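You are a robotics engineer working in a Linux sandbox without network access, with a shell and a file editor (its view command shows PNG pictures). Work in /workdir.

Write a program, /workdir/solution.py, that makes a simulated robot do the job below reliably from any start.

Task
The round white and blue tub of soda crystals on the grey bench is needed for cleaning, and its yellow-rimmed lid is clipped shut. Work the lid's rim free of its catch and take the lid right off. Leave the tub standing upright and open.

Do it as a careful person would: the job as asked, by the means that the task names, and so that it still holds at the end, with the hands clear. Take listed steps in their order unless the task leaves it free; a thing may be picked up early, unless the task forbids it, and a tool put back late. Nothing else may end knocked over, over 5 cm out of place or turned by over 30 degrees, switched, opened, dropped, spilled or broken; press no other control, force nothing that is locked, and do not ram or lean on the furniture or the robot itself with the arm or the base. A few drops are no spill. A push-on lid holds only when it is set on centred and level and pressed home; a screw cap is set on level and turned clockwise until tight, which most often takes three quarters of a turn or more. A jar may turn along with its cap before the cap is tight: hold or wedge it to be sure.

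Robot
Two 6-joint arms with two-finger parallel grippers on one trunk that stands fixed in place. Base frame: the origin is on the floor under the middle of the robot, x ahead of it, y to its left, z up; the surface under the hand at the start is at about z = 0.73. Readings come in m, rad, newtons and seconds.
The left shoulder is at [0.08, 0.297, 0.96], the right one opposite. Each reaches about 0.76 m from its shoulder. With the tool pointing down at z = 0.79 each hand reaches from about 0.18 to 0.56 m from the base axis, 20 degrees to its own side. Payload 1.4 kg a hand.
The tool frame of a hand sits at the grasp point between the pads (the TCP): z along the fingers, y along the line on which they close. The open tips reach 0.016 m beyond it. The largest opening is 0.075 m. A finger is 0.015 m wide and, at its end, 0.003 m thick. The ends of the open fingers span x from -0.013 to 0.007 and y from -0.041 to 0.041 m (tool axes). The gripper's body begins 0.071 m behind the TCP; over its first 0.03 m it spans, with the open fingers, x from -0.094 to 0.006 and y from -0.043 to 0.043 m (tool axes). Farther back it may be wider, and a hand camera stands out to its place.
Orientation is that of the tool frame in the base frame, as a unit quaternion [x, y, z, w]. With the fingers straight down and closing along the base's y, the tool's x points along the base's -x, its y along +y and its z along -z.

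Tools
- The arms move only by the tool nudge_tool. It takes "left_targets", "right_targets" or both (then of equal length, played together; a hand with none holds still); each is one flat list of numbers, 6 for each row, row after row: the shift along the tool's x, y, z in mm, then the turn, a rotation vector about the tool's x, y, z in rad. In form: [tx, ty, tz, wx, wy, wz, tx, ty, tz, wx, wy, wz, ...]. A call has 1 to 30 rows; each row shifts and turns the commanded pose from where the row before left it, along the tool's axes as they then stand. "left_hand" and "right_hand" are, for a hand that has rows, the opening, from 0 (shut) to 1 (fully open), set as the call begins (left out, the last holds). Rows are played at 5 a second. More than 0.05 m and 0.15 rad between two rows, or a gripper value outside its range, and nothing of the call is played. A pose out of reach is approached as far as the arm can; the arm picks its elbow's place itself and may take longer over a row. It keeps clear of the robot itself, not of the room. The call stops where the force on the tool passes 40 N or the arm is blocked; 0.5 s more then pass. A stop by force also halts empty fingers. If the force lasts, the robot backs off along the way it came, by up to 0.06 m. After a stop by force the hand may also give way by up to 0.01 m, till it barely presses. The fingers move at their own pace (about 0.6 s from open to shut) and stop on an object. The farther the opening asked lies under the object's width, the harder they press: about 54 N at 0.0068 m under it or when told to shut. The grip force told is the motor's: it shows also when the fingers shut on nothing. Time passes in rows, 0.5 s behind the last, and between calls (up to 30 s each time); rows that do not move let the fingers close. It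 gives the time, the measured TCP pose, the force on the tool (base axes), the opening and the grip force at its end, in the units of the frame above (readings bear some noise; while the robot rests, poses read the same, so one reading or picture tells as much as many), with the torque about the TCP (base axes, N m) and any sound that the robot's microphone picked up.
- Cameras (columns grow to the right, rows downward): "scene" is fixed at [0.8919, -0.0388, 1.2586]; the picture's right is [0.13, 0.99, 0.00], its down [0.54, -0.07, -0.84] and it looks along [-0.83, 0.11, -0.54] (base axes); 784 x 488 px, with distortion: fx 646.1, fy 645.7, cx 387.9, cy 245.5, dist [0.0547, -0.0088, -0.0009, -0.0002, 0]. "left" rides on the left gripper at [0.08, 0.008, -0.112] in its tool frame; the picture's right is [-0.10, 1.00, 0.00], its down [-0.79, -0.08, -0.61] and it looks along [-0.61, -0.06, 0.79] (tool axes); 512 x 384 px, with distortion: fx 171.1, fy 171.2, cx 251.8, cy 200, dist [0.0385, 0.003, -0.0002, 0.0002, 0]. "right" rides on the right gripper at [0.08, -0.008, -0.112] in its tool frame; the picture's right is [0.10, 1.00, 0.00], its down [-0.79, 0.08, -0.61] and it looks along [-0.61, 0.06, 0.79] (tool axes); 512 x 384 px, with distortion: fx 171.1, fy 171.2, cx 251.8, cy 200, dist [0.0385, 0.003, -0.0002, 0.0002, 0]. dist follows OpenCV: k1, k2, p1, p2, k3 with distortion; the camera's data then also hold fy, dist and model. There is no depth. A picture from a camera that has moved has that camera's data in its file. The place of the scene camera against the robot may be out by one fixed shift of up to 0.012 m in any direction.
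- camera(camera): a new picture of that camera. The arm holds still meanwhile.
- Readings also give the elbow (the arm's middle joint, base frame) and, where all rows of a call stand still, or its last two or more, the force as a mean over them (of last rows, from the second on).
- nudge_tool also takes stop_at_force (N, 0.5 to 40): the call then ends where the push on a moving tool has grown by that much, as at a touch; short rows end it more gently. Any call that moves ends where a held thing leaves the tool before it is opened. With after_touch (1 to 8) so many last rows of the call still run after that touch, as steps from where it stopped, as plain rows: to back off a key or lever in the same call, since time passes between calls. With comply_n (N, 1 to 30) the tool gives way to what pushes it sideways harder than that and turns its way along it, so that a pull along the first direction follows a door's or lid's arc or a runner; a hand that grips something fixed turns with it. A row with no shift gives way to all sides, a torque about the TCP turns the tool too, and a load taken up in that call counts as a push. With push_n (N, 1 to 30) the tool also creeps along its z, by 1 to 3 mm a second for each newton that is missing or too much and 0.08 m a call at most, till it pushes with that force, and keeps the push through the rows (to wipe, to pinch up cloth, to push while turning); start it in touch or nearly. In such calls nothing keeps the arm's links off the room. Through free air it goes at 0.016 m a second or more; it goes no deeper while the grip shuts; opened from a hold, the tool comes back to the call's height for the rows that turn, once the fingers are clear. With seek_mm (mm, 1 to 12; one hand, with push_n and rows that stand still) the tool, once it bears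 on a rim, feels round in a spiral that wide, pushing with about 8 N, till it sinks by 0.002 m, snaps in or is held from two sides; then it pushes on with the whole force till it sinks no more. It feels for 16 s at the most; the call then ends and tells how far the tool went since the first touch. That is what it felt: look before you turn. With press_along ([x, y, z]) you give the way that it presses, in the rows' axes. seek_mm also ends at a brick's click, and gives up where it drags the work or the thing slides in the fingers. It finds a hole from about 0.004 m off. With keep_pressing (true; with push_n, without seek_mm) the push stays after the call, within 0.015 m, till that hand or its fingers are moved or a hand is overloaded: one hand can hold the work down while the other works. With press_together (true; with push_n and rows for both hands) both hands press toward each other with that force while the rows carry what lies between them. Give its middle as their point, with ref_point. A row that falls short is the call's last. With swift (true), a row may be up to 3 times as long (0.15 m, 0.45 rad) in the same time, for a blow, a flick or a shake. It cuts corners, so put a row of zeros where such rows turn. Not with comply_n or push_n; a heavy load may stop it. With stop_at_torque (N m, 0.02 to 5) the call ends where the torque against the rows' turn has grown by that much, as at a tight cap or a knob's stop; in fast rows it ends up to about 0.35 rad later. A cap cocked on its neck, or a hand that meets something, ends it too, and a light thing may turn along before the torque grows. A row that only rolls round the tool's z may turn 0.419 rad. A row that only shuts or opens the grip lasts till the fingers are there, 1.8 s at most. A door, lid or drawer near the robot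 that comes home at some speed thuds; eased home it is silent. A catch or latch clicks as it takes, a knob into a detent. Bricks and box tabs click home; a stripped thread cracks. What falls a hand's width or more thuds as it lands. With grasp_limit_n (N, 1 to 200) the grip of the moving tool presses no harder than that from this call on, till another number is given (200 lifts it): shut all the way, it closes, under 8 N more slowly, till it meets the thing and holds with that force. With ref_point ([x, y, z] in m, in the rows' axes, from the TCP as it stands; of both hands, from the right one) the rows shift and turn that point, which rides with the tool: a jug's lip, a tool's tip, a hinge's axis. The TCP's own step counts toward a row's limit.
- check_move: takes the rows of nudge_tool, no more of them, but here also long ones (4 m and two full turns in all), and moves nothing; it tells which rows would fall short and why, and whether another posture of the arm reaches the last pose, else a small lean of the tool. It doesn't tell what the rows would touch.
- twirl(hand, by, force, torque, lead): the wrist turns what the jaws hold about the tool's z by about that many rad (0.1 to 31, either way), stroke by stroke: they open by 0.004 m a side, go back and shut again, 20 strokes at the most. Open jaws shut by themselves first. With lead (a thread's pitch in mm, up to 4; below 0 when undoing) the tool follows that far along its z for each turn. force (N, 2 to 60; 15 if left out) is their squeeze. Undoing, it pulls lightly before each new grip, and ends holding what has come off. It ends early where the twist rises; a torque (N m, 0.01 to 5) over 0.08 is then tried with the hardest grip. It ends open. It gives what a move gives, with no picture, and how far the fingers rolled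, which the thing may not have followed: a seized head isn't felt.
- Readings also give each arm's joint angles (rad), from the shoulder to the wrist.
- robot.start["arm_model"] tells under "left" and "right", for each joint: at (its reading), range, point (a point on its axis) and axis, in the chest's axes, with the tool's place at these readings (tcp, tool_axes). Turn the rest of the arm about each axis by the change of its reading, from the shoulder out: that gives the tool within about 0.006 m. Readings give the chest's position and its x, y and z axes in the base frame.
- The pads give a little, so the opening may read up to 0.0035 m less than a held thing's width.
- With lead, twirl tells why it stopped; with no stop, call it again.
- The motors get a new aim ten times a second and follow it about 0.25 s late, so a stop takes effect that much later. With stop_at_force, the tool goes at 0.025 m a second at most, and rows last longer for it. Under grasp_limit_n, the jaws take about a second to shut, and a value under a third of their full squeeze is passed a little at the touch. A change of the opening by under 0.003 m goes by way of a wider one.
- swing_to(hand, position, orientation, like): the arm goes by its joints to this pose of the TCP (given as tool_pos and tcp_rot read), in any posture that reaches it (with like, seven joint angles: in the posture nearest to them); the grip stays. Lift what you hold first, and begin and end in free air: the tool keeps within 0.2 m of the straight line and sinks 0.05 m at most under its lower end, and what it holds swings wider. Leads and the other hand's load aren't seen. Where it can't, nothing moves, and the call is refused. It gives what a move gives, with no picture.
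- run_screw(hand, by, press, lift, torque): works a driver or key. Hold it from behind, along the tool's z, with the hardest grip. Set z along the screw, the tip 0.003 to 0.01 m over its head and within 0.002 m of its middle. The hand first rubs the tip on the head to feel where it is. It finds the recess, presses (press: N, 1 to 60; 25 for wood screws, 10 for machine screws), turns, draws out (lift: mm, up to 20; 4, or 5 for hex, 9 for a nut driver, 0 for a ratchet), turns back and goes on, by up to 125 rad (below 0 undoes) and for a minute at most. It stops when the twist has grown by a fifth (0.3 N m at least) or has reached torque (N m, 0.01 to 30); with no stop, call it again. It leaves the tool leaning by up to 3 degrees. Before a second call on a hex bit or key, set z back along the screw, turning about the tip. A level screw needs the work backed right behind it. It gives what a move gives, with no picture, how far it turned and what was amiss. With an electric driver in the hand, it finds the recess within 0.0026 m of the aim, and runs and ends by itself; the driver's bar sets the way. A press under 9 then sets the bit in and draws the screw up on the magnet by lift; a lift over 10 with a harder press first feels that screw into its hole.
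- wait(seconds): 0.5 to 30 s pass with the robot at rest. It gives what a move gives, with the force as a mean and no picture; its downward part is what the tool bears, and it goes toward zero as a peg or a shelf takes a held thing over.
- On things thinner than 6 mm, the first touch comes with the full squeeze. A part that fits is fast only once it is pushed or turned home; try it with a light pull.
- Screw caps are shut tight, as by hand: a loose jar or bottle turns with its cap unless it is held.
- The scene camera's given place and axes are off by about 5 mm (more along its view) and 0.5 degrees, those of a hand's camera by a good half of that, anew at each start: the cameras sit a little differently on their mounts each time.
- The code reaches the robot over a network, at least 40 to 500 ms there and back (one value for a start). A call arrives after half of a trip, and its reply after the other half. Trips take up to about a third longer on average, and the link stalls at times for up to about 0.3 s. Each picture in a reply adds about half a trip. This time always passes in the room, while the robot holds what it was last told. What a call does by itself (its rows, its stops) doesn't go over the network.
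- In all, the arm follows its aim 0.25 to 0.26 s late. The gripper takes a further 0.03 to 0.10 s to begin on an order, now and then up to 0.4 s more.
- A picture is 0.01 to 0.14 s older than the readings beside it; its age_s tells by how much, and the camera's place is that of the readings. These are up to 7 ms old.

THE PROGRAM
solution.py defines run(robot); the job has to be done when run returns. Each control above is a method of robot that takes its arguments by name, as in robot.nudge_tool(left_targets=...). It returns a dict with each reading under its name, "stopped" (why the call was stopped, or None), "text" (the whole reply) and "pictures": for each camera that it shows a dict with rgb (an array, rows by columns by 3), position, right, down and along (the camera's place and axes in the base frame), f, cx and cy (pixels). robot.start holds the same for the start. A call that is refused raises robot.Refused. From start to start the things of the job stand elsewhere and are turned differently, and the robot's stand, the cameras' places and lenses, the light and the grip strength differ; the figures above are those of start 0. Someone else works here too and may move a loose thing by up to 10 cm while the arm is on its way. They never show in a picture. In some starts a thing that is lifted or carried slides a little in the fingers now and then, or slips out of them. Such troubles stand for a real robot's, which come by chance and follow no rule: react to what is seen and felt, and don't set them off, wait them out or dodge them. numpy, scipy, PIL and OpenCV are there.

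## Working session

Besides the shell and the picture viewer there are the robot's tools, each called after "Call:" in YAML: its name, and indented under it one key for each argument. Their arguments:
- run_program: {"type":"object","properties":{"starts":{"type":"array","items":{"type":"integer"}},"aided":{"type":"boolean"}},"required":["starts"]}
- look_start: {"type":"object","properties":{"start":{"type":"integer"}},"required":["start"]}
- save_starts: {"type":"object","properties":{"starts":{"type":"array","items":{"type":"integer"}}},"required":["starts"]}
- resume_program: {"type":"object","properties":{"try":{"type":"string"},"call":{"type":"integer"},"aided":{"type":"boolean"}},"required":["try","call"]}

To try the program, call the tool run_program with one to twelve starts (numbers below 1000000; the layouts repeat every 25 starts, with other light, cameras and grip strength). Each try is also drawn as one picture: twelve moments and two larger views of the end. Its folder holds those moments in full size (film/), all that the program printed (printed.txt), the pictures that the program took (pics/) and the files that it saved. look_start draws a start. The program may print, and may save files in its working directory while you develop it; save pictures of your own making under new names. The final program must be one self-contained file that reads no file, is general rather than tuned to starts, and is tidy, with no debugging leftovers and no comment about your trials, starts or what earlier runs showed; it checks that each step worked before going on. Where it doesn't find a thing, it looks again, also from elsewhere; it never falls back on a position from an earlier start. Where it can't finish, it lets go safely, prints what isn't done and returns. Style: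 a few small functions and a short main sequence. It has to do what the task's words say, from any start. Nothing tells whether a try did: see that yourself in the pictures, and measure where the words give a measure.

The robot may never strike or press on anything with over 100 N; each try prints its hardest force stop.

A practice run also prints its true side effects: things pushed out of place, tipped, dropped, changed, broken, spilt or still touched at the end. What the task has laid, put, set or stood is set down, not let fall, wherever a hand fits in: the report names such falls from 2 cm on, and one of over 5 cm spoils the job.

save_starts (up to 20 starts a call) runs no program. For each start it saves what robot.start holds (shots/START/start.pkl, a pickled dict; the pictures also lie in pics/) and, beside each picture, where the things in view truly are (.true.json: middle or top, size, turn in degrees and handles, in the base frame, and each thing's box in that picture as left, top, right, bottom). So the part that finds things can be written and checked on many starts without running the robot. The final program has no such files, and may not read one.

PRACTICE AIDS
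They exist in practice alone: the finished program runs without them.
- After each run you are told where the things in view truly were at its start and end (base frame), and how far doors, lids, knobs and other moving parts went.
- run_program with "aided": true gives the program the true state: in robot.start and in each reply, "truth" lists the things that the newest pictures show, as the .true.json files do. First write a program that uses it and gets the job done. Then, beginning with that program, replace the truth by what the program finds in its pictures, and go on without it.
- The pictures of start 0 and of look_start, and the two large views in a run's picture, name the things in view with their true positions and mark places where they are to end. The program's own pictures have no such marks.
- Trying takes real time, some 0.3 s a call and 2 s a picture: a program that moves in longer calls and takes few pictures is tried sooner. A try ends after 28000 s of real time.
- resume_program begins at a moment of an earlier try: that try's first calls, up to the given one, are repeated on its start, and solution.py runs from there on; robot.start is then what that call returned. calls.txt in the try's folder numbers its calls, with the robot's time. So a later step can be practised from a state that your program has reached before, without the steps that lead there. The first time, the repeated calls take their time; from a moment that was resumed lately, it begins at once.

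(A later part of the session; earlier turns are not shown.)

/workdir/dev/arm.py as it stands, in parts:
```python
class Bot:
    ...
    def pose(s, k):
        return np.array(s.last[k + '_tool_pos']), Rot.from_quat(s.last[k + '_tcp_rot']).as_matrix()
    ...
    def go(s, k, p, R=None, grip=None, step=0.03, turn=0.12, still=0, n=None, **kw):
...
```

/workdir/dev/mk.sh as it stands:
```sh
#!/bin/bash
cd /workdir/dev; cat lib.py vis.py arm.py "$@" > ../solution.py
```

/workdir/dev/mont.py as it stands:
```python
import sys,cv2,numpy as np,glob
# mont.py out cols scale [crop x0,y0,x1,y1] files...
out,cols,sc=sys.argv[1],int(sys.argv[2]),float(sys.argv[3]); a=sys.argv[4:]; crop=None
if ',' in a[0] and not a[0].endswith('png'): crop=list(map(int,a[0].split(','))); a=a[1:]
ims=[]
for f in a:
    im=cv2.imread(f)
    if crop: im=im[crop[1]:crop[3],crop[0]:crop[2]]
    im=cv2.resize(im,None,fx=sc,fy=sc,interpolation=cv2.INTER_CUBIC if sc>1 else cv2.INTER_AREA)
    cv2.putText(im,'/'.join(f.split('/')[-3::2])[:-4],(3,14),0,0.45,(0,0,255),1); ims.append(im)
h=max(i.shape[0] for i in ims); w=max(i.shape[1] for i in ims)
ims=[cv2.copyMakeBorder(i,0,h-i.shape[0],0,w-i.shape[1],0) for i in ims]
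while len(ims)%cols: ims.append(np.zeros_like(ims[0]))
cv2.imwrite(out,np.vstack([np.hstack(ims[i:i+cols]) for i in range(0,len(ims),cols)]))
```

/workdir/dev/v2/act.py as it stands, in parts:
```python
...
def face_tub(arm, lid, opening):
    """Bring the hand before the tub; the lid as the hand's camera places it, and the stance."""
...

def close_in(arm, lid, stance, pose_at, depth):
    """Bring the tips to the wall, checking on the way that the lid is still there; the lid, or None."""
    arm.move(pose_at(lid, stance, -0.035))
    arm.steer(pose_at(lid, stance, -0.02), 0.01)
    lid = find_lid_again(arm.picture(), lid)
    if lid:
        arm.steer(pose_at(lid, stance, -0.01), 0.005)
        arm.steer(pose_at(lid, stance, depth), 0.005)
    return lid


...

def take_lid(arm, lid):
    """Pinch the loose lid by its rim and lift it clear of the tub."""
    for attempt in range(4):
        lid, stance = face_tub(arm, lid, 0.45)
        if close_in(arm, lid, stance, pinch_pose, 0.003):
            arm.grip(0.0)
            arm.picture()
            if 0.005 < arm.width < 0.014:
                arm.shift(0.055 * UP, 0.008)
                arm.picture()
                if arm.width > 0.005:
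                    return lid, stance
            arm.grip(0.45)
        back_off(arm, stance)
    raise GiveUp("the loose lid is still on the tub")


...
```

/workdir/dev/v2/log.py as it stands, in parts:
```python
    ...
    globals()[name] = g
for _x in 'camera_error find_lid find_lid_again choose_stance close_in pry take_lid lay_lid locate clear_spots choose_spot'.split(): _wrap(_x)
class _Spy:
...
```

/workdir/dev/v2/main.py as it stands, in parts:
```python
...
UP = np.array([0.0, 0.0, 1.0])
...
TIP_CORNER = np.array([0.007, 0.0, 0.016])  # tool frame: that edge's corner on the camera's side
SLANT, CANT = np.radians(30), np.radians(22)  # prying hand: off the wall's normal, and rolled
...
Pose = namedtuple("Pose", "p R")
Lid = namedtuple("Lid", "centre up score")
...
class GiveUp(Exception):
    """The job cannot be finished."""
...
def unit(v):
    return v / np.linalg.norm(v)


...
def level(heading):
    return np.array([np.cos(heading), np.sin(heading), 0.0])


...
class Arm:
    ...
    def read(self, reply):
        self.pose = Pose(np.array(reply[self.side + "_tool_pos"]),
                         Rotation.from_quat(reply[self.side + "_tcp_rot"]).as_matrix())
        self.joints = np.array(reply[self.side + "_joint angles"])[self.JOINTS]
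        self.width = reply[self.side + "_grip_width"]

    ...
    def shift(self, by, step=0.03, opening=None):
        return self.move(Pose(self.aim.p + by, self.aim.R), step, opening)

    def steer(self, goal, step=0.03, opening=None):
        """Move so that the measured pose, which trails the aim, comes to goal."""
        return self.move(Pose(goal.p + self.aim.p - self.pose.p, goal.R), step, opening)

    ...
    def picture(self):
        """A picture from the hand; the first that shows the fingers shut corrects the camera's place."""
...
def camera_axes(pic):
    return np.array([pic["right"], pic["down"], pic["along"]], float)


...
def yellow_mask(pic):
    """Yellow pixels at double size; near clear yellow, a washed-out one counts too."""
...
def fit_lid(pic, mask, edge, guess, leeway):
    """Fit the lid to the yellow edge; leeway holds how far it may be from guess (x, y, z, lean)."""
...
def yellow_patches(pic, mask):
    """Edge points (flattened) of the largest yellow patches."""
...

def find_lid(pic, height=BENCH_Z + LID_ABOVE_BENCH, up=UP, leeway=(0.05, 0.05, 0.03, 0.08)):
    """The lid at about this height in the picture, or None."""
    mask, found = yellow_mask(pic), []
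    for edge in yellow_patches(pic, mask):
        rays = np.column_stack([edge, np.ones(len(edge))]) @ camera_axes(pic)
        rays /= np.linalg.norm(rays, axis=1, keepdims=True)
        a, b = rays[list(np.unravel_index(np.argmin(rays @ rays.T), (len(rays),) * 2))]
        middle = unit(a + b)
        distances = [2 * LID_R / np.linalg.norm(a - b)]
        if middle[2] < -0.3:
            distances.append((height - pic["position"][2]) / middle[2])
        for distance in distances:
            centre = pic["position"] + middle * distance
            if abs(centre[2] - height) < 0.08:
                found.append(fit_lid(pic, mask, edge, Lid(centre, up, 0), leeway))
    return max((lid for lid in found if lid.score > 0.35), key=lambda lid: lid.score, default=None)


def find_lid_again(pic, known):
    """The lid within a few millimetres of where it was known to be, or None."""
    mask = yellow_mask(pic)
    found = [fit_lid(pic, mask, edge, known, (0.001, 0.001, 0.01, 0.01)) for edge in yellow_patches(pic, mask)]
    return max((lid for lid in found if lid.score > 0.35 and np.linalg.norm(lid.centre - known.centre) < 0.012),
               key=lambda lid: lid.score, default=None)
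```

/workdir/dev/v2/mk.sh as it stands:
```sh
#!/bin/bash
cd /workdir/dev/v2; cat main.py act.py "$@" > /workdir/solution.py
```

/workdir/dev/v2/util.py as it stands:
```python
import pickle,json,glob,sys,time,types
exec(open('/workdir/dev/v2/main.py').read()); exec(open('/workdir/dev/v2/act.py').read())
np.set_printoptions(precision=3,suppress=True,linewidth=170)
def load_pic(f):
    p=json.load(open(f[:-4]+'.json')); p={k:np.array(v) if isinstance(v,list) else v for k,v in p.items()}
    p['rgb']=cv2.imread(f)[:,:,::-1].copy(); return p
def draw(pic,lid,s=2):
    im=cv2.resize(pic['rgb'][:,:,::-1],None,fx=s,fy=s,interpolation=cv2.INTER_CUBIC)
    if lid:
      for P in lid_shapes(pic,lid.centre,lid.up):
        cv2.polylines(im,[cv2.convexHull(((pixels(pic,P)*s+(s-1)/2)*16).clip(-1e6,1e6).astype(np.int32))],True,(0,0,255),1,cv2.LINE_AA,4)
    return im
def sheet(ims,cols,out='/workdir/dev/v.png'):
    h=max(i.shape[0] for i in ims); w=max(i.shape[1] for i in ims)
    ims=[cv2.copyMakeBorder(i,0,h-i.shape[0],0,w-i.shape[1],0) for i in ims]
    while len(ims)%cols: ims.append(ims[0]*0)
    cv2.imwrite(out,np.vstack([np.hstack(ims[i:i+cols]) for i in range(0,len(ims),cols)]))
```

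View /workdir/dev/v.png

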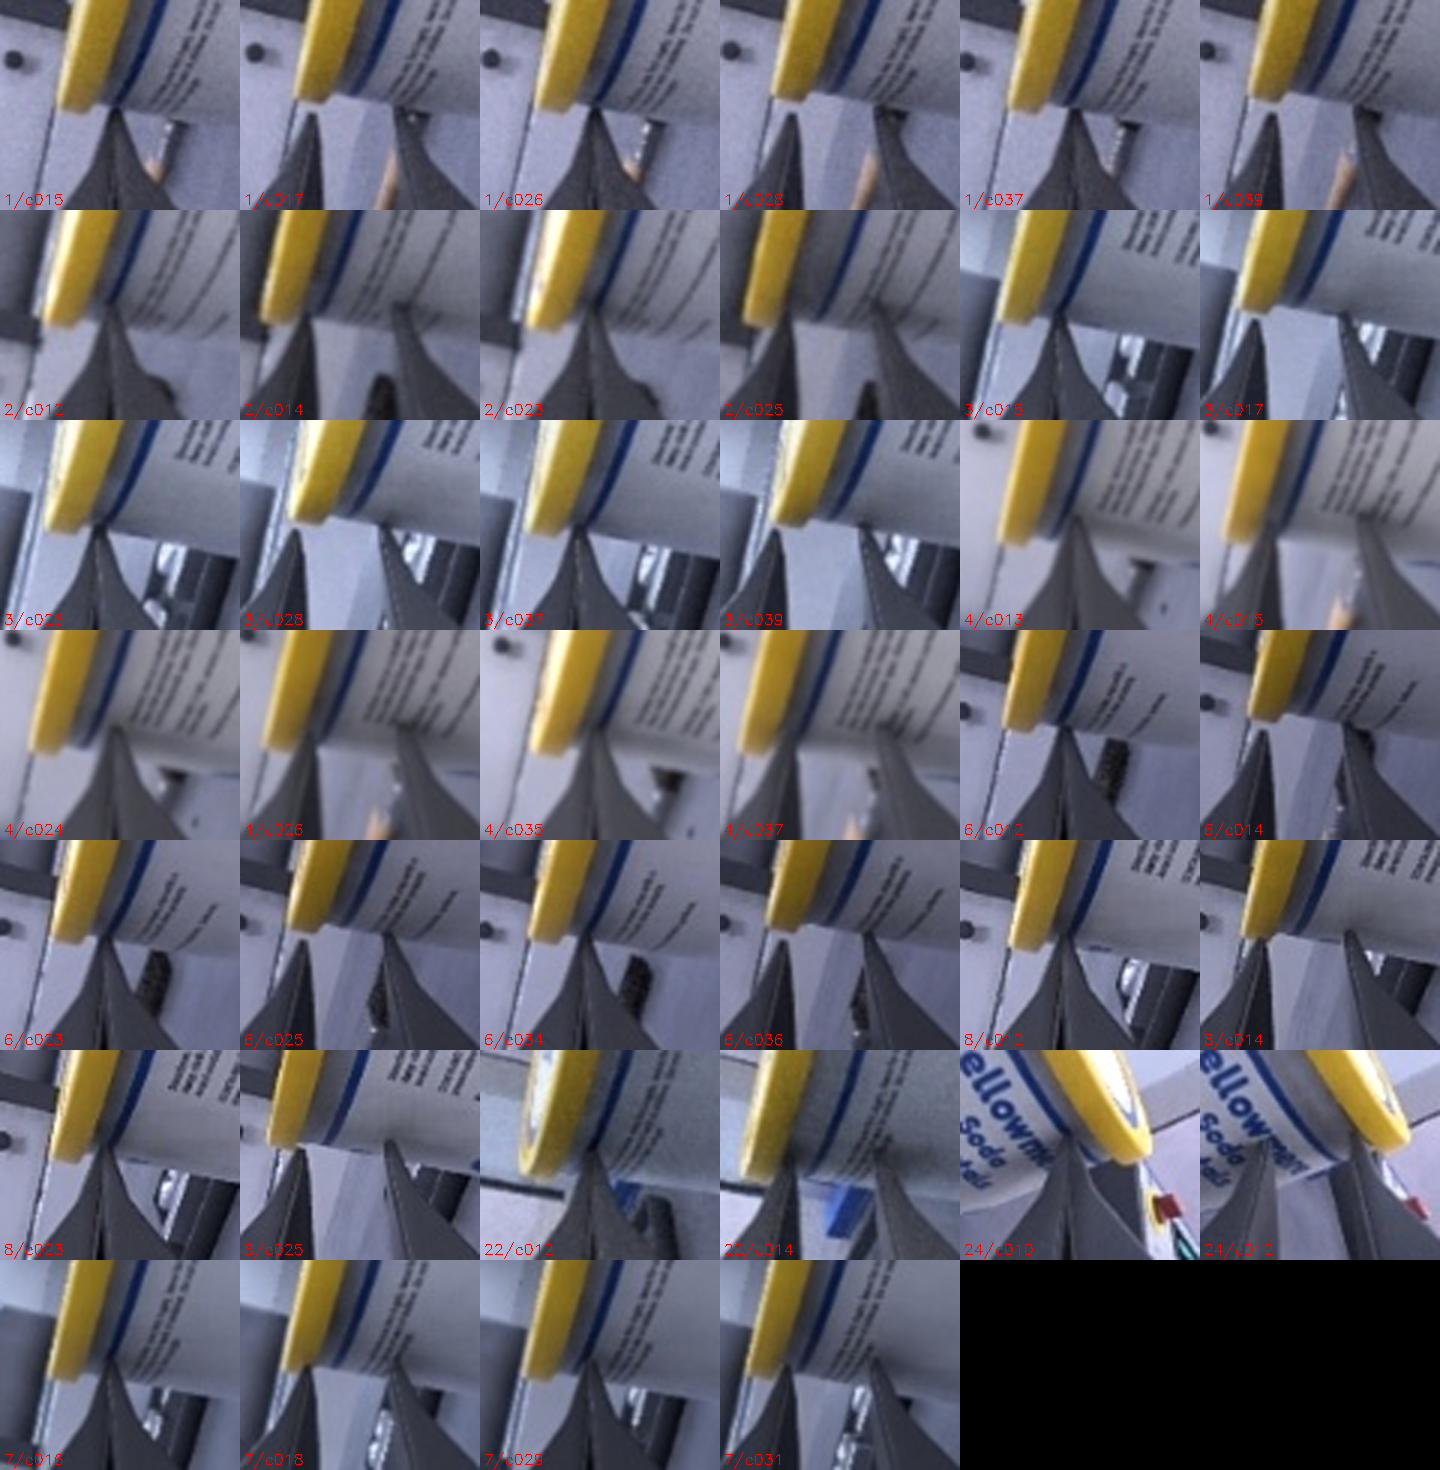

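```bash
cd /workdir; for r in runs/00[4-9]* runs/01*; do echo "== $r: $(grep -c . $r/printed.txt) lines; pops: $(grep -ci pop $r/printed.txt $r/log.txt 2>/dev/null | tr '\n' ' ')"; done; wc -l dev/e*.py; cat dev/e11.py | cut -c1-200; grep -n "def loaded" -A14 dev/arm.py | cut -c1-200
```

```text
== runs/004_start6: 69 lines; pops: runs/004_start6/printed.txt:0 
== runs/005_start6: 56 lines; pops: runs/005_start6/printed.txt:0 
== runs/006_start6: 32 lines; pops: runs/006_start6/printed.txt:0 
== runs/007_start6: 35 lines; pops: runs/007_start6/printed.txt:0 
== runs/008_start10: 39 lines; pops: runs/008_start10/printed.txt:0 
== runs/009_start10: 20 lines; pops: runs/009_start10/printed.txt:0 
== runs/010_start10: 22 lines; pops: runs/010_start10/printed.txt:0 
== runs/011_start10: 19 lines; pops: runs/011_start10/printed.txt:0 
== runs/012_start12: 25 lines; pops: runs/012_start12/printed.txt:0 
== runs/013_start9: 28 lines; pops: runs/013_start9/printed.txt:0 
== runs/014_start2: 21 lines; pops: runs/014_start2/printed.txt:0 
== runs/015_start2: 25 lines; pops: runs/015_start2/printed.txt:0 
== runs/016_start2: 73 lines; pops: runs/016_start2/printed.txt:0 
== runs/017_start2: 59 lines; pops: runs/017_start2/printed.txt:1 
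== runs/018_start2: 51 lines; pops: runs/018_start2/printed.txt:1 
== runs/019_start14: 11 lines; pops: runs/019_start14/printed.txt:1 
   20 dev/e1.py
   23 dev/e10.py
   30 dev/e11.py
   16 dev/e12.py
   20 dev/e2.py
   18 dev/e3.py
   27 dev/e4.py
   29 dev/e5.py
   16 dev/e6.py
   17 dev/e7.py
   13 dev/e8.py
   20 dev/e9.py
  249 total
def run(robot):
    b = Bot(robot)
    c = np.array(b.thing('lid')['centre'])
    A, B = 'left', 'right'
    nA, nB = head(-85), head(92)
    RA, RB = corner_up(A, -55, 0, -1, 22), aimR(B, 68, 5, -1)
    tip = np.array([.007, .003 * np.sign(RA[2, 1]), .016])
    cA, uA = stand(b, A, c, nA, RA, 0, h=.05)
    for i in range(2):
        cA, uA, _ = point_to(b, A, cA, uA, nA, RA, tip, -.009, .003); b.cam(A); b.show('wall', A)
        b.by(A, nA * .004, grip=.16, n=3); b.cam(A); b.show('solo', A)
        if 'pop' in b.last['text']: return
        b.by(A, -nA * .02, grip=0)
        cA, uA = look(b, A, cA, up0=uA, lean=.02)
    c = np.array(b.thing('lid')['centre'])
    cB, uB = stand(b, B, c, nB, RB, .5)
    cB, uB, _ = tips_to(b, B, cB, uB, nB, RB, 0, .002)
    grip(b, B, 0, 4); b.cam(B); b.show('pinch', B)
    d = unit(nA - nB)
    for N in (2, 4, 6, 8, 10, 12):
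        cA, uA = look(b, A, cA, up0=uA, lean=.02)
        cA, uA, _ = point_to(b, A, cA, uA, nA, RA, tip, -.009, .003)
        hA, hB = Hold(b, A), Hold(b, B)
        s = np.linspace(0, N, 6)[1:]
        play(b, {A: [hA(d * x) for x in s], B: [hB(-d * x) for x in s]}); b.cam(A); b.show(f'N{N}', A, B)
        grip(b, A, .16); b.cam(A); b.show(f'open', A)
        if 'pop' in b.last['text']: break
        play(b, {A: [hA(d * (N - x)) for x in s], B: [hB(-d * (N - x)) for x in s]})
        b.by(A, -nA * .02, grip=0)
    b.cam('scene')
60:    def loaded(s, k, p, R, F, M=(0, 0, 0)):
61-        """command that holds pose p,R while the tool exerts F, M"""
62-        q, e = s.kin[k].ik(p, R, s.last[k + '_joint angles'])
63-        J = s.kin[k].fk(q, True)[2]
64-        p0, R0 = s.kin[k].fk(q)
65-        q = q.copy(); q[s.kin[k].idx] += J.T @ np.r_[F, M] / KP
66-        p1, R1 = s.kin[k].fk(q)
67-        return p + p1 - p0, R1 @ R0.T @ R
68-KP = np.array([80, 80, 80, 10, 10, 10.])
69-BASE = {'left': np.array([.06, .3, 0]), 'right': np.array([.06, -.3, 0])}
70-def toward(k, c): return unit((c - BASE[k]) * [1, 1, 0])
71-def both(b, tg, step=.015, turn=.1, still=0, n=None, **kw):
72-    n = n or max(len(b.rows(k, *t, step, turn)) for k, t in tg.items())
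73-    a = {k + '_targets': [float(x) for r in b.rows(k, *t, n=n) + [[0] * 6] * still for x in r] for k, t in tg.items()}
74-    rep = b.take(b.r.nudge_tool(**a, **kw))
```

```bash
cd /workdir; cut -c1-190 runs/018_start2/printed.txt | grep -E "^(solo|N|open|pinch)|pop" | cut -c1-190 | head -24; cat dev/e7.py dev/e9.py | cut -c1-170; grep -E "rows|heard" runs/021_start7/log.txt | sed -n 5,14p | cut -c1-150
```

```text
   tub [0.685, -0.078, 0.784] yaw 66.0 tilt 0   lid [0.684, -0.077, 0.838] yaw 63.0 tilt 1 heard: pop
def run(robot):
    b = Bot(robot)
    c = np.array(b.thing('lid')['centre'])
    k, h = 'right', 'left'
    u, uh = toward(k, c), toward(h, c)
    b.by(h, [-0.05, 0.12 * np.sign(BASE[h][1]), 0.05])
    pinch(b, k, c, u)
    pl, Rl = b.pose(k)
    c = np.array(b.thing('lid')['centre'])
    pr, Rr = press_pose(b, h, c, 55, u * .03)
    for Fm in (7, 10, 14, 18):
        b.go(h, *b.loaded(h, pr, Rr, -UP * 8), step=.015)
        s = np.r_[np.linspace(0, 1, 15)[1:], np.linspace(1, 0, 15)[1:]]
        play(b, {k: [b.loaded(k, pl, Rl, UP * Fm * x) for x in s], h: [b.loaded(h, pr, Rr, -UP * (8 + Fm * x)) for x in s]})
        b.cam(k); b.show(f'F{Fm}', k, h)
        if b.last['stopped']: break
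    b.cam('scene')
def run(robot):
    b = Bot(robot)
    c = np.array(b.thing('lid')['centre'])
    k, h = 'left', 'right'
    b.by(h, [-0.05, 0.12 * np.sign(BASE[h][1]), 0.05])
    n = head(-15)
    level_to(b, k, c, n, head(-75), 0)
    b.by(k, [0, 0, 0], grip=0, still=4); b.cam(k); b.show('pinch', k)
    pl, Rl = b.pose(k)
    c = np.array(b.thing('lid')['centre'])
    level_to(b, h, c, n, head(28), -.035, grip=0, r=.052, over=0, pitch=.15, roll=-1)
    b.cam(h); b.cam(k); b.cam('scene'); b.show('wall', k, h)
    pr, Rr = b.pose(h)
    d = head(-10)
    for Fm, P in ((7, 6), (11, 10), (15, 14), (19, 18)):
        s = np.r_[np.linspace(0, 1, 15)[1:], np.linspace(1, 0, 15)[1:]]
        play(b, {k: [b.loaded(k, pl, Rl, (UP * Fm - d * P) * x) for x in s], h: [b.loaded(h, pr, Rr, (d * P - UP * max(0, Fm - 6)) * x) for x in s]})
        b.cam(k); b.show(f'F{Fm}', k, h)
        if b.last['stopped']: break
    b.cam('scene')
8 t=9.7 l 4 rows [555.4  25.  803.1] F [3.6, -1.2, -4.5] w 0.0 q [ 0.22  1.39  1.45 -1.23  0.59  1.97]
9 t=11.1 l 4 rows [534.3  16.5 887.7] F [2.6, -0.3, 0.4] w 0.0 q [ 0.24  1.03  1.72 -1.16  0.62  1.6 ]
11 t=12.6 l 4 rows [571.7   5.6 823.7] F [-4.9, 2.2, 4.5] w 0.0 q [ 0.25  1.39  1.36 -1.17  0.62  2.  ]
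12 t=13.6 l 2 rows [566.9 -11.6 817.4] F [-3.9, 1.8, 4.1] w 0.0 q [ 0.28  1.41  1.33 -1.17  0.65  2.  ]
14 t=15.0 l 3 rows [567.7 -21.  820.5] F [-3.1, 1.0, 1.5] w 0.0 q [ 0.3   1.41  1.32 -1.16  0.67  2.01]
15 t=16.4 l 4 rows [566.6 -33.6 820.8] F [-3.9, 2.5, 2.4] w 0.0 q [ 0.33  1.41  1.31 -1.15  0.71  2.01]
17 t=17.4 l 2 rows [566.5 -37.5 819.1] F [-5.5, 3.6, 4.9] w 0.0221 q [ 0.34  1.41  1.31 -1.13  0.72  2.01]
19 t=18.9 l 4 rows [549.8 -12.2 811.2] F [6.5, -2.1, -7.1] w 0.0221 q [ 0.3   1.38  1.44 -1.23  0.68  2.01]
20 t=20.3 l 4 rows [535.9  11.  889.2] F [2.9, -1.3, -4.6] w 0.0 q [ 0.25  1.04  1.7  -1.16  0.62  1.62]
22 t=21.3 l 1 rows [537.6   1.2 896.5] F [-6.1, 2.6, 3.4] w 0.0 q [ 0.27  1.05  1.67 -1.15  0.63  1.62]
```

```bash
cd /workdir/dev/v2; ls ../../runs/021_start1/pics | tr '\n' ' ' | cut -c1-300; cat > t4.py <<'E'
exec(open('util.py').read())
import re
def run_pics(run):
    """pictures of a run with tool pose and corrected camera"""
    L=open(f'../../runs/{run}/log.txt').read().split('\n'); out={}
    fs=sorted(glob.glob(f'../../runs/{run}/pics/*_left.png')); p0=load_pic(fs[0])
    s=int(run.split('start')[1]); S=pickle.load(open(f'../../shots/{s}/start.pkl','rb')); q=S['pictures']['left']
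    P=np.array(S['left_tool_pos']); R=Rotation.from_quat(S['left_tcp_rot']).as_matrix()
    cp=R.T@(q['position']-P); cR=R.T@camera_axes(q).T
    err=np.array(re.search(r'\[(.*)\]',[l for l in L if 'camera_error' in l][0]).group(1).split(),float)/1000
    for f in fs[1:]:
        p=load_pic(f); Rt=camera_axes(p).T@cR.T; T=Pose(p['position']-Rt@cp,Rt); p['position']=p['position']+Rt@err
        out[int(f.split('/')[-1][:3])]=(p,T)
    return out,L
def lid_of(l):
    v=np.array(re.findall(r'-?\d+\.\d*',l),float); return Lid(v[:3]/1000,unit(np.r_[v[3:5],1]),v[5])
if __name__=='__main__':
  ims=[]
  for run in ('021_start1','021_start3','021_start22'):
    pics,L=run_pics(run)
    i=[i for i,l in enumerate(L) if 'close_in -> Lid' in l][0]; lid=lid_of(L[i]); n=int(L[i+1].split()[0])
    for k in (max(k for k in pics if k<n-3),n-3,n):
        p,T=pics[k]; mask=yellow_mask(p)
        f=max((fit_lid(p,mask,e,lid,(.02,.02,.02,.1)) for e in yellow_patches(p,mask)),key=lambda l:l.score)
        tip=T.p+T.R@TIP_CORNER; d=f.centre-tip
        print(run,k,'diff',((f.centre-lid.centre)*1000).round(1),f.up[:2],round(f.score,2),'dist',round(np.hypot(*d[:2])*1000,1),'slant',round(np.degrees(np.arctan2(d[1],d[0])-np.arctan2(T.R[1,2],T.R[0,2])),1),'below',round(d[2]*1000,1))
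        if k!=n-3: ims.append(draw(p,lid,2)[0:460,340:760])
  sheet(ims[0::2]+ims[1::2],3)
E
python3 t4.py
```

```text
000_left.json 000_left.png 000_right.json 000_right.png 000_scene.json 000_scene.png 002_scene.json 002_scene.png 005_left.json 005_left.png 008_left.json 008_left.png 010_left.json 010_left.png 013_left.json 013_left.png 017_left.json 017_left.png 019_left.json 019_left.png 023_left.json 023_left.p
021_start1 10 diff [ 2.5 -2.6  1.3] [-0.062 -0.001] 0.39 dist 107.7 slant -5.4 below -65.9Traceback (most recent call last):
  File "/workdir/dev/v2/t4.py", line 23, in <module>
    p,T=pics[k]; mask=yellow_mask(p)
        ~~~~^^^
KeyError: 12
```

View /workdir/dev/v.png

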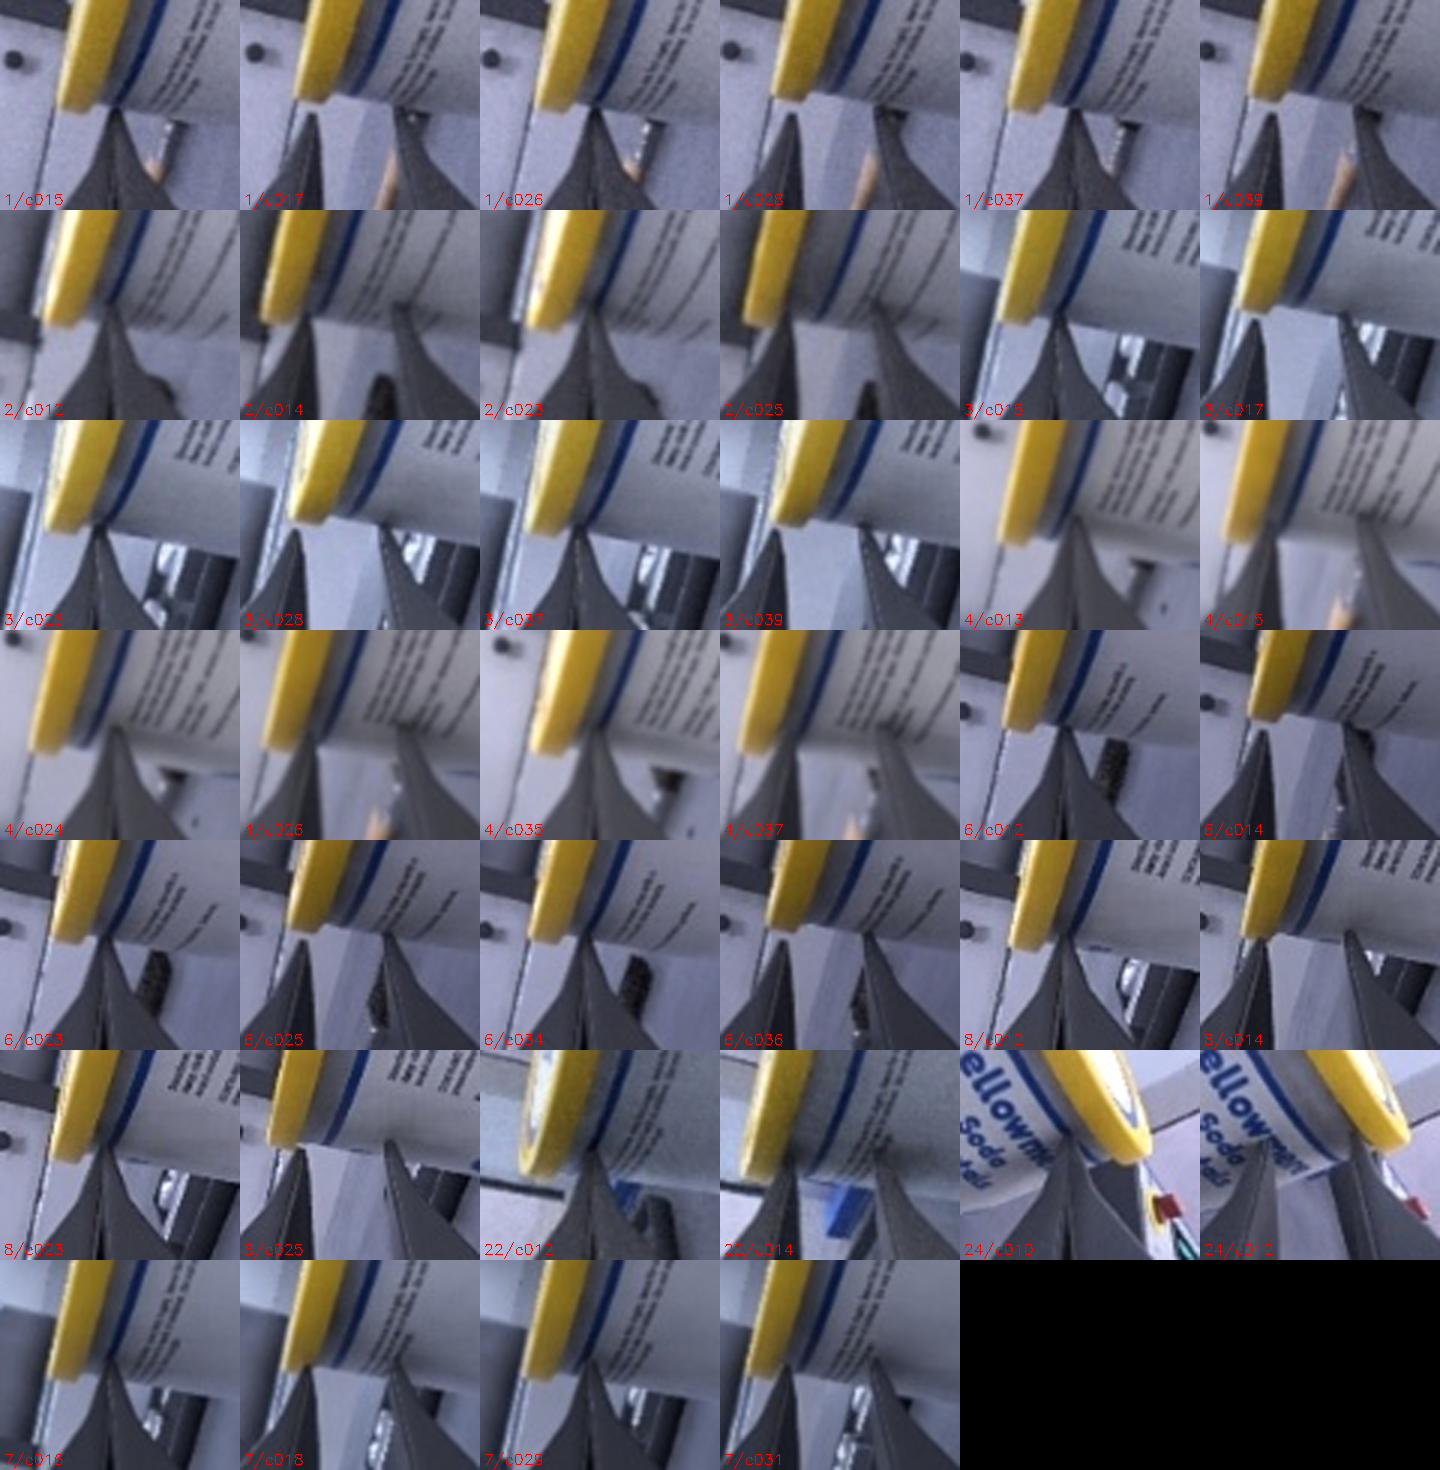

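```bash
cd /workdir/dev/v2; sed -i "s|    for f in fs\[1:\]:|    for f,n in zip(fs[1:],[int(l.split()[0]) for l in L if 'camera left' in l]):|; s|out\[int(f.split('/')\[-1\]\[:3\])\]|out[n]|" t4.py; python3 t4.py
```

```text
021_start1 9 diff [ 2.5 -2.6  1.3] [-0.062 -0.001] 0.39 dist 107.7 slant -5.4 below -65.9
021_start1 12 diff [-10.7  -2.8  -1.2] [-0.043 -0.012] 0.91 dist 77.3 slant -37.4 below 9.5
021_start1 15 diff [-11.4  -3.3  -0.2] [-0.038 -0.008] 0.84 dist 52.7 slant -44.9 below 9.1
021_start3 9 diff [-0.3  1.4 -0. ] [-0.019 -0.014] 0.49 dist 101.1 slant -8.3 below -65.9
021_start3 12 diff [-2.3 -9.7  0.4] [-0.025 -0.005] 0.91 dist 85.1 slant -29.7 below 13.3
021_start3 15 diff [-5.2 -2.1  1.2] [-0.022 -0.015] 0.94 dist 55.6 slant -38.1 below 10.5
021_start22 6 diff [-0.2  0.1 -2.3] [0.065 0.022] 0.54 dist 99.4 slant -9.7 below -53.5
021_start22 9 diff [ 4.6 -0.4 -0.8] [0.075 0.012] 0.93 dist 73.7 slant -27.0 below 16.0
021_start22 12 diff [ 3.1 -7.8 -1.5] [0.073 0.015] 0.86 dist 55.9 slant -25.1 below 14.2
```

View /workdir/dev/v.png

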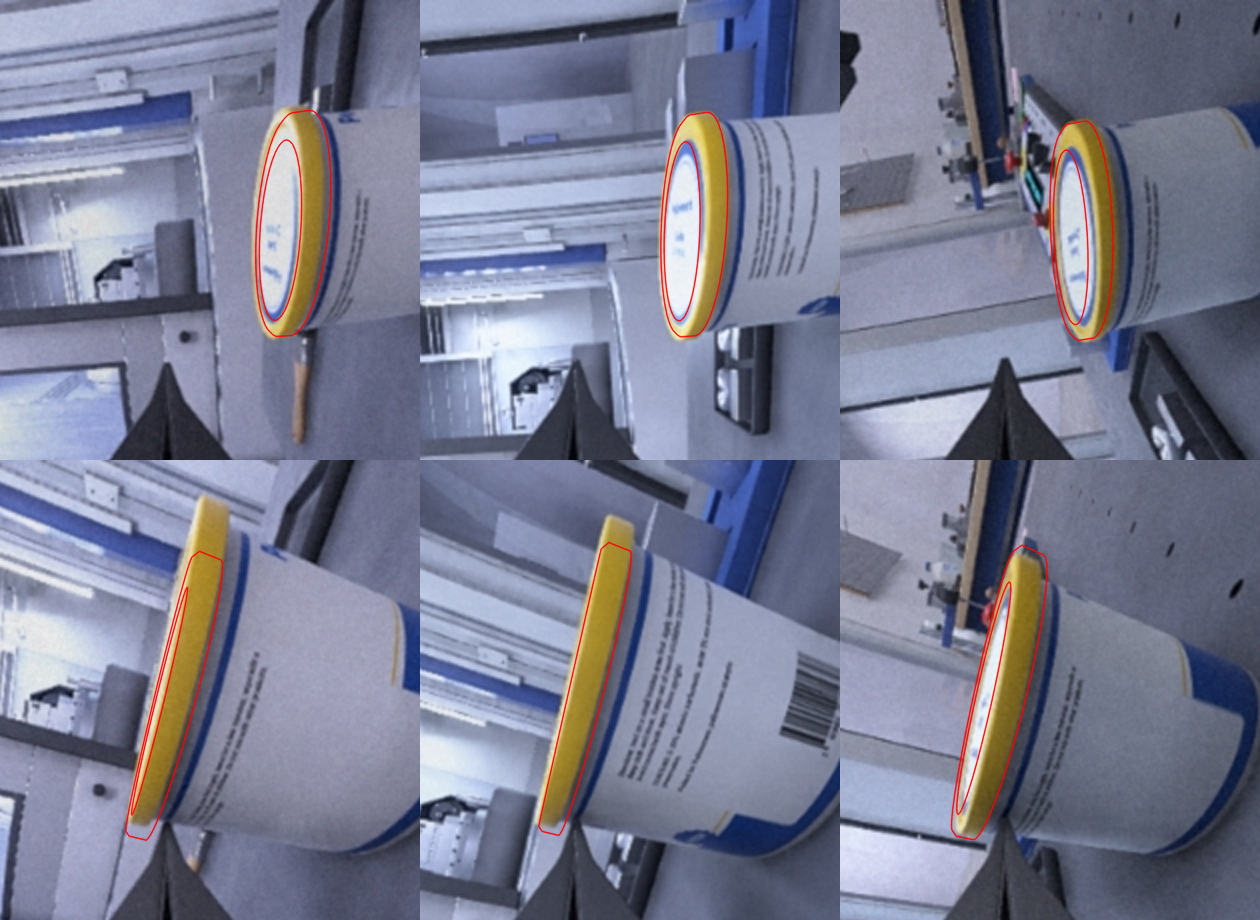

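```bash
cd /workdir/dev/v2; python3 - <<'E'
m=open('main.py').read()
i=m.index('def find_lid_again')
m=m[:i]+'''def find_lid_again(pic, known):
    """The lid close to where it was known to be, or None."""
    mask = yellow_mask(pic)
    found = [fit_lid(pic, mask, edge, known, (0.02, 0.02, 0.02, 0.08)) for edge in yellow_patches(pic, mask)]
    return max((lid for lid in found if lid.score > 0.35 and np.linalg.norm(lid.centre - known.centre) < 0.025),
               key=lambda lid: lid.score, default=None)
'''
open('main.py','w').write(m)
a=open('act.py').read()
i=a.index('def close_in'); j=a.index('def take_lid')
a=a[:i]+'''def close_in(arm, lid, stance, pose_at, depths):
    """Bring the tips to each depth in turn, looking at the lid after each step; the lid, or None."""
    for depth in depths:
        arm.steer(pose_at(lid, stance, depth), 0.02 if depth < -0.03 else 0.006)
        lid = find_lid_again(arm.picture(), lid)
        if lid is None:
            break
        geo(arm, lid)
    return lid


def geo(arm, lid):
    d = lid.centre - arm.pose.p - arm.pose.R @ TIP_CORNER
    below = d @ lid.up; d = d - below * lid.up; n = unit(d); R = arm.pose.R
    ydown = -R[:, 1] * np.sign(R[2, 1])
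    L(f"  geo gap {np.linalg.norm(d)*1000-54:.1f} below {below*1000:.1f} slant {np.degrees(np.arcsin(np.cross(R[:,2], n) @ lid.up)):.0f} lead {ydown @ n:.2f} pitch {np.degrees(np.arcsin(-R[:,2] @ lid.up)):.1f} score {lid.score:.2f}")
    return below


def back_off(arm, stance):
    arm.shift(-0.035 * level(stance.heading), 0.01)


def pry(arm, lid):
    """Spread the fingers between wall and rim until the catch is heard to let go."""
    for attempt in range(3):
        lid, stance = face_tub(arm, lid, 0.0)
        near = close_in(arm, lid, stance, pry_pose, (-0.035, -0.015, -0.006, 0.005))
        if near:
            inward = level(stance.heading + stance.flip * SLANT)
            arm.shift(UP * (geo(arm, near) - 0.006) + 0.002 * inward, 0.003)
            near = find_lid_again(arm.picture(), near); L('  BEFORE'); geo(arm, near)
            arm.shift(0.005 * inward, 0.003, opening=0.35)
            arm.picture()
        back_off(arm, stance)
        if "pop" in " ".join(arm.sounds):
            return lid
    raise GiveUp("the lid is still clipped on")


'''+a[j:]
open('act.py','w').write(a)
l=open('log.py').read()
l=l.replace("find_lid find_lid_again","find_lid")
open('log.py','w').write(l)
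E
./mk.sh log.py; cd /workdir; grep -E "find_lid|camera" runs/021_start12/log.txt | cut -c1-80;  python3 dev/mont.py dev/v.png 4 0.7 runs/021_start12/c0{05,08,11,14}.jpg
```

```text
2 camera scene tub [0.702, 0.1, 0.784] y-65 t0 lid [0.702, 0.1, 0.836] y-65 t0
  find_lid -> None
5 camera left tub [0.702, 0.1, 0.784] y-65 t0 lid [0.702, 0.1, 0.836] y-65 t0
  camera_error -> [-1.5  1.1 -1.1]
  find_lid -> None
8 camera left tub [0.702, 0.1, 0.784] y-65 t0 lid [0.702, 0.1, 0.836] y-65 t0
  find_lid -> None
11 camera left tub [0.702, 0.1, 0.784] y-65 t0 lid [0.702, 0.1, 0.836] y-65 t0
  find_lid -> None
14 camera left tub [0.702, 0.1, 0.784] y-65 t0 lid [0.702, 0.1, 0.836] y-65 t0
  find_lid -> None
```

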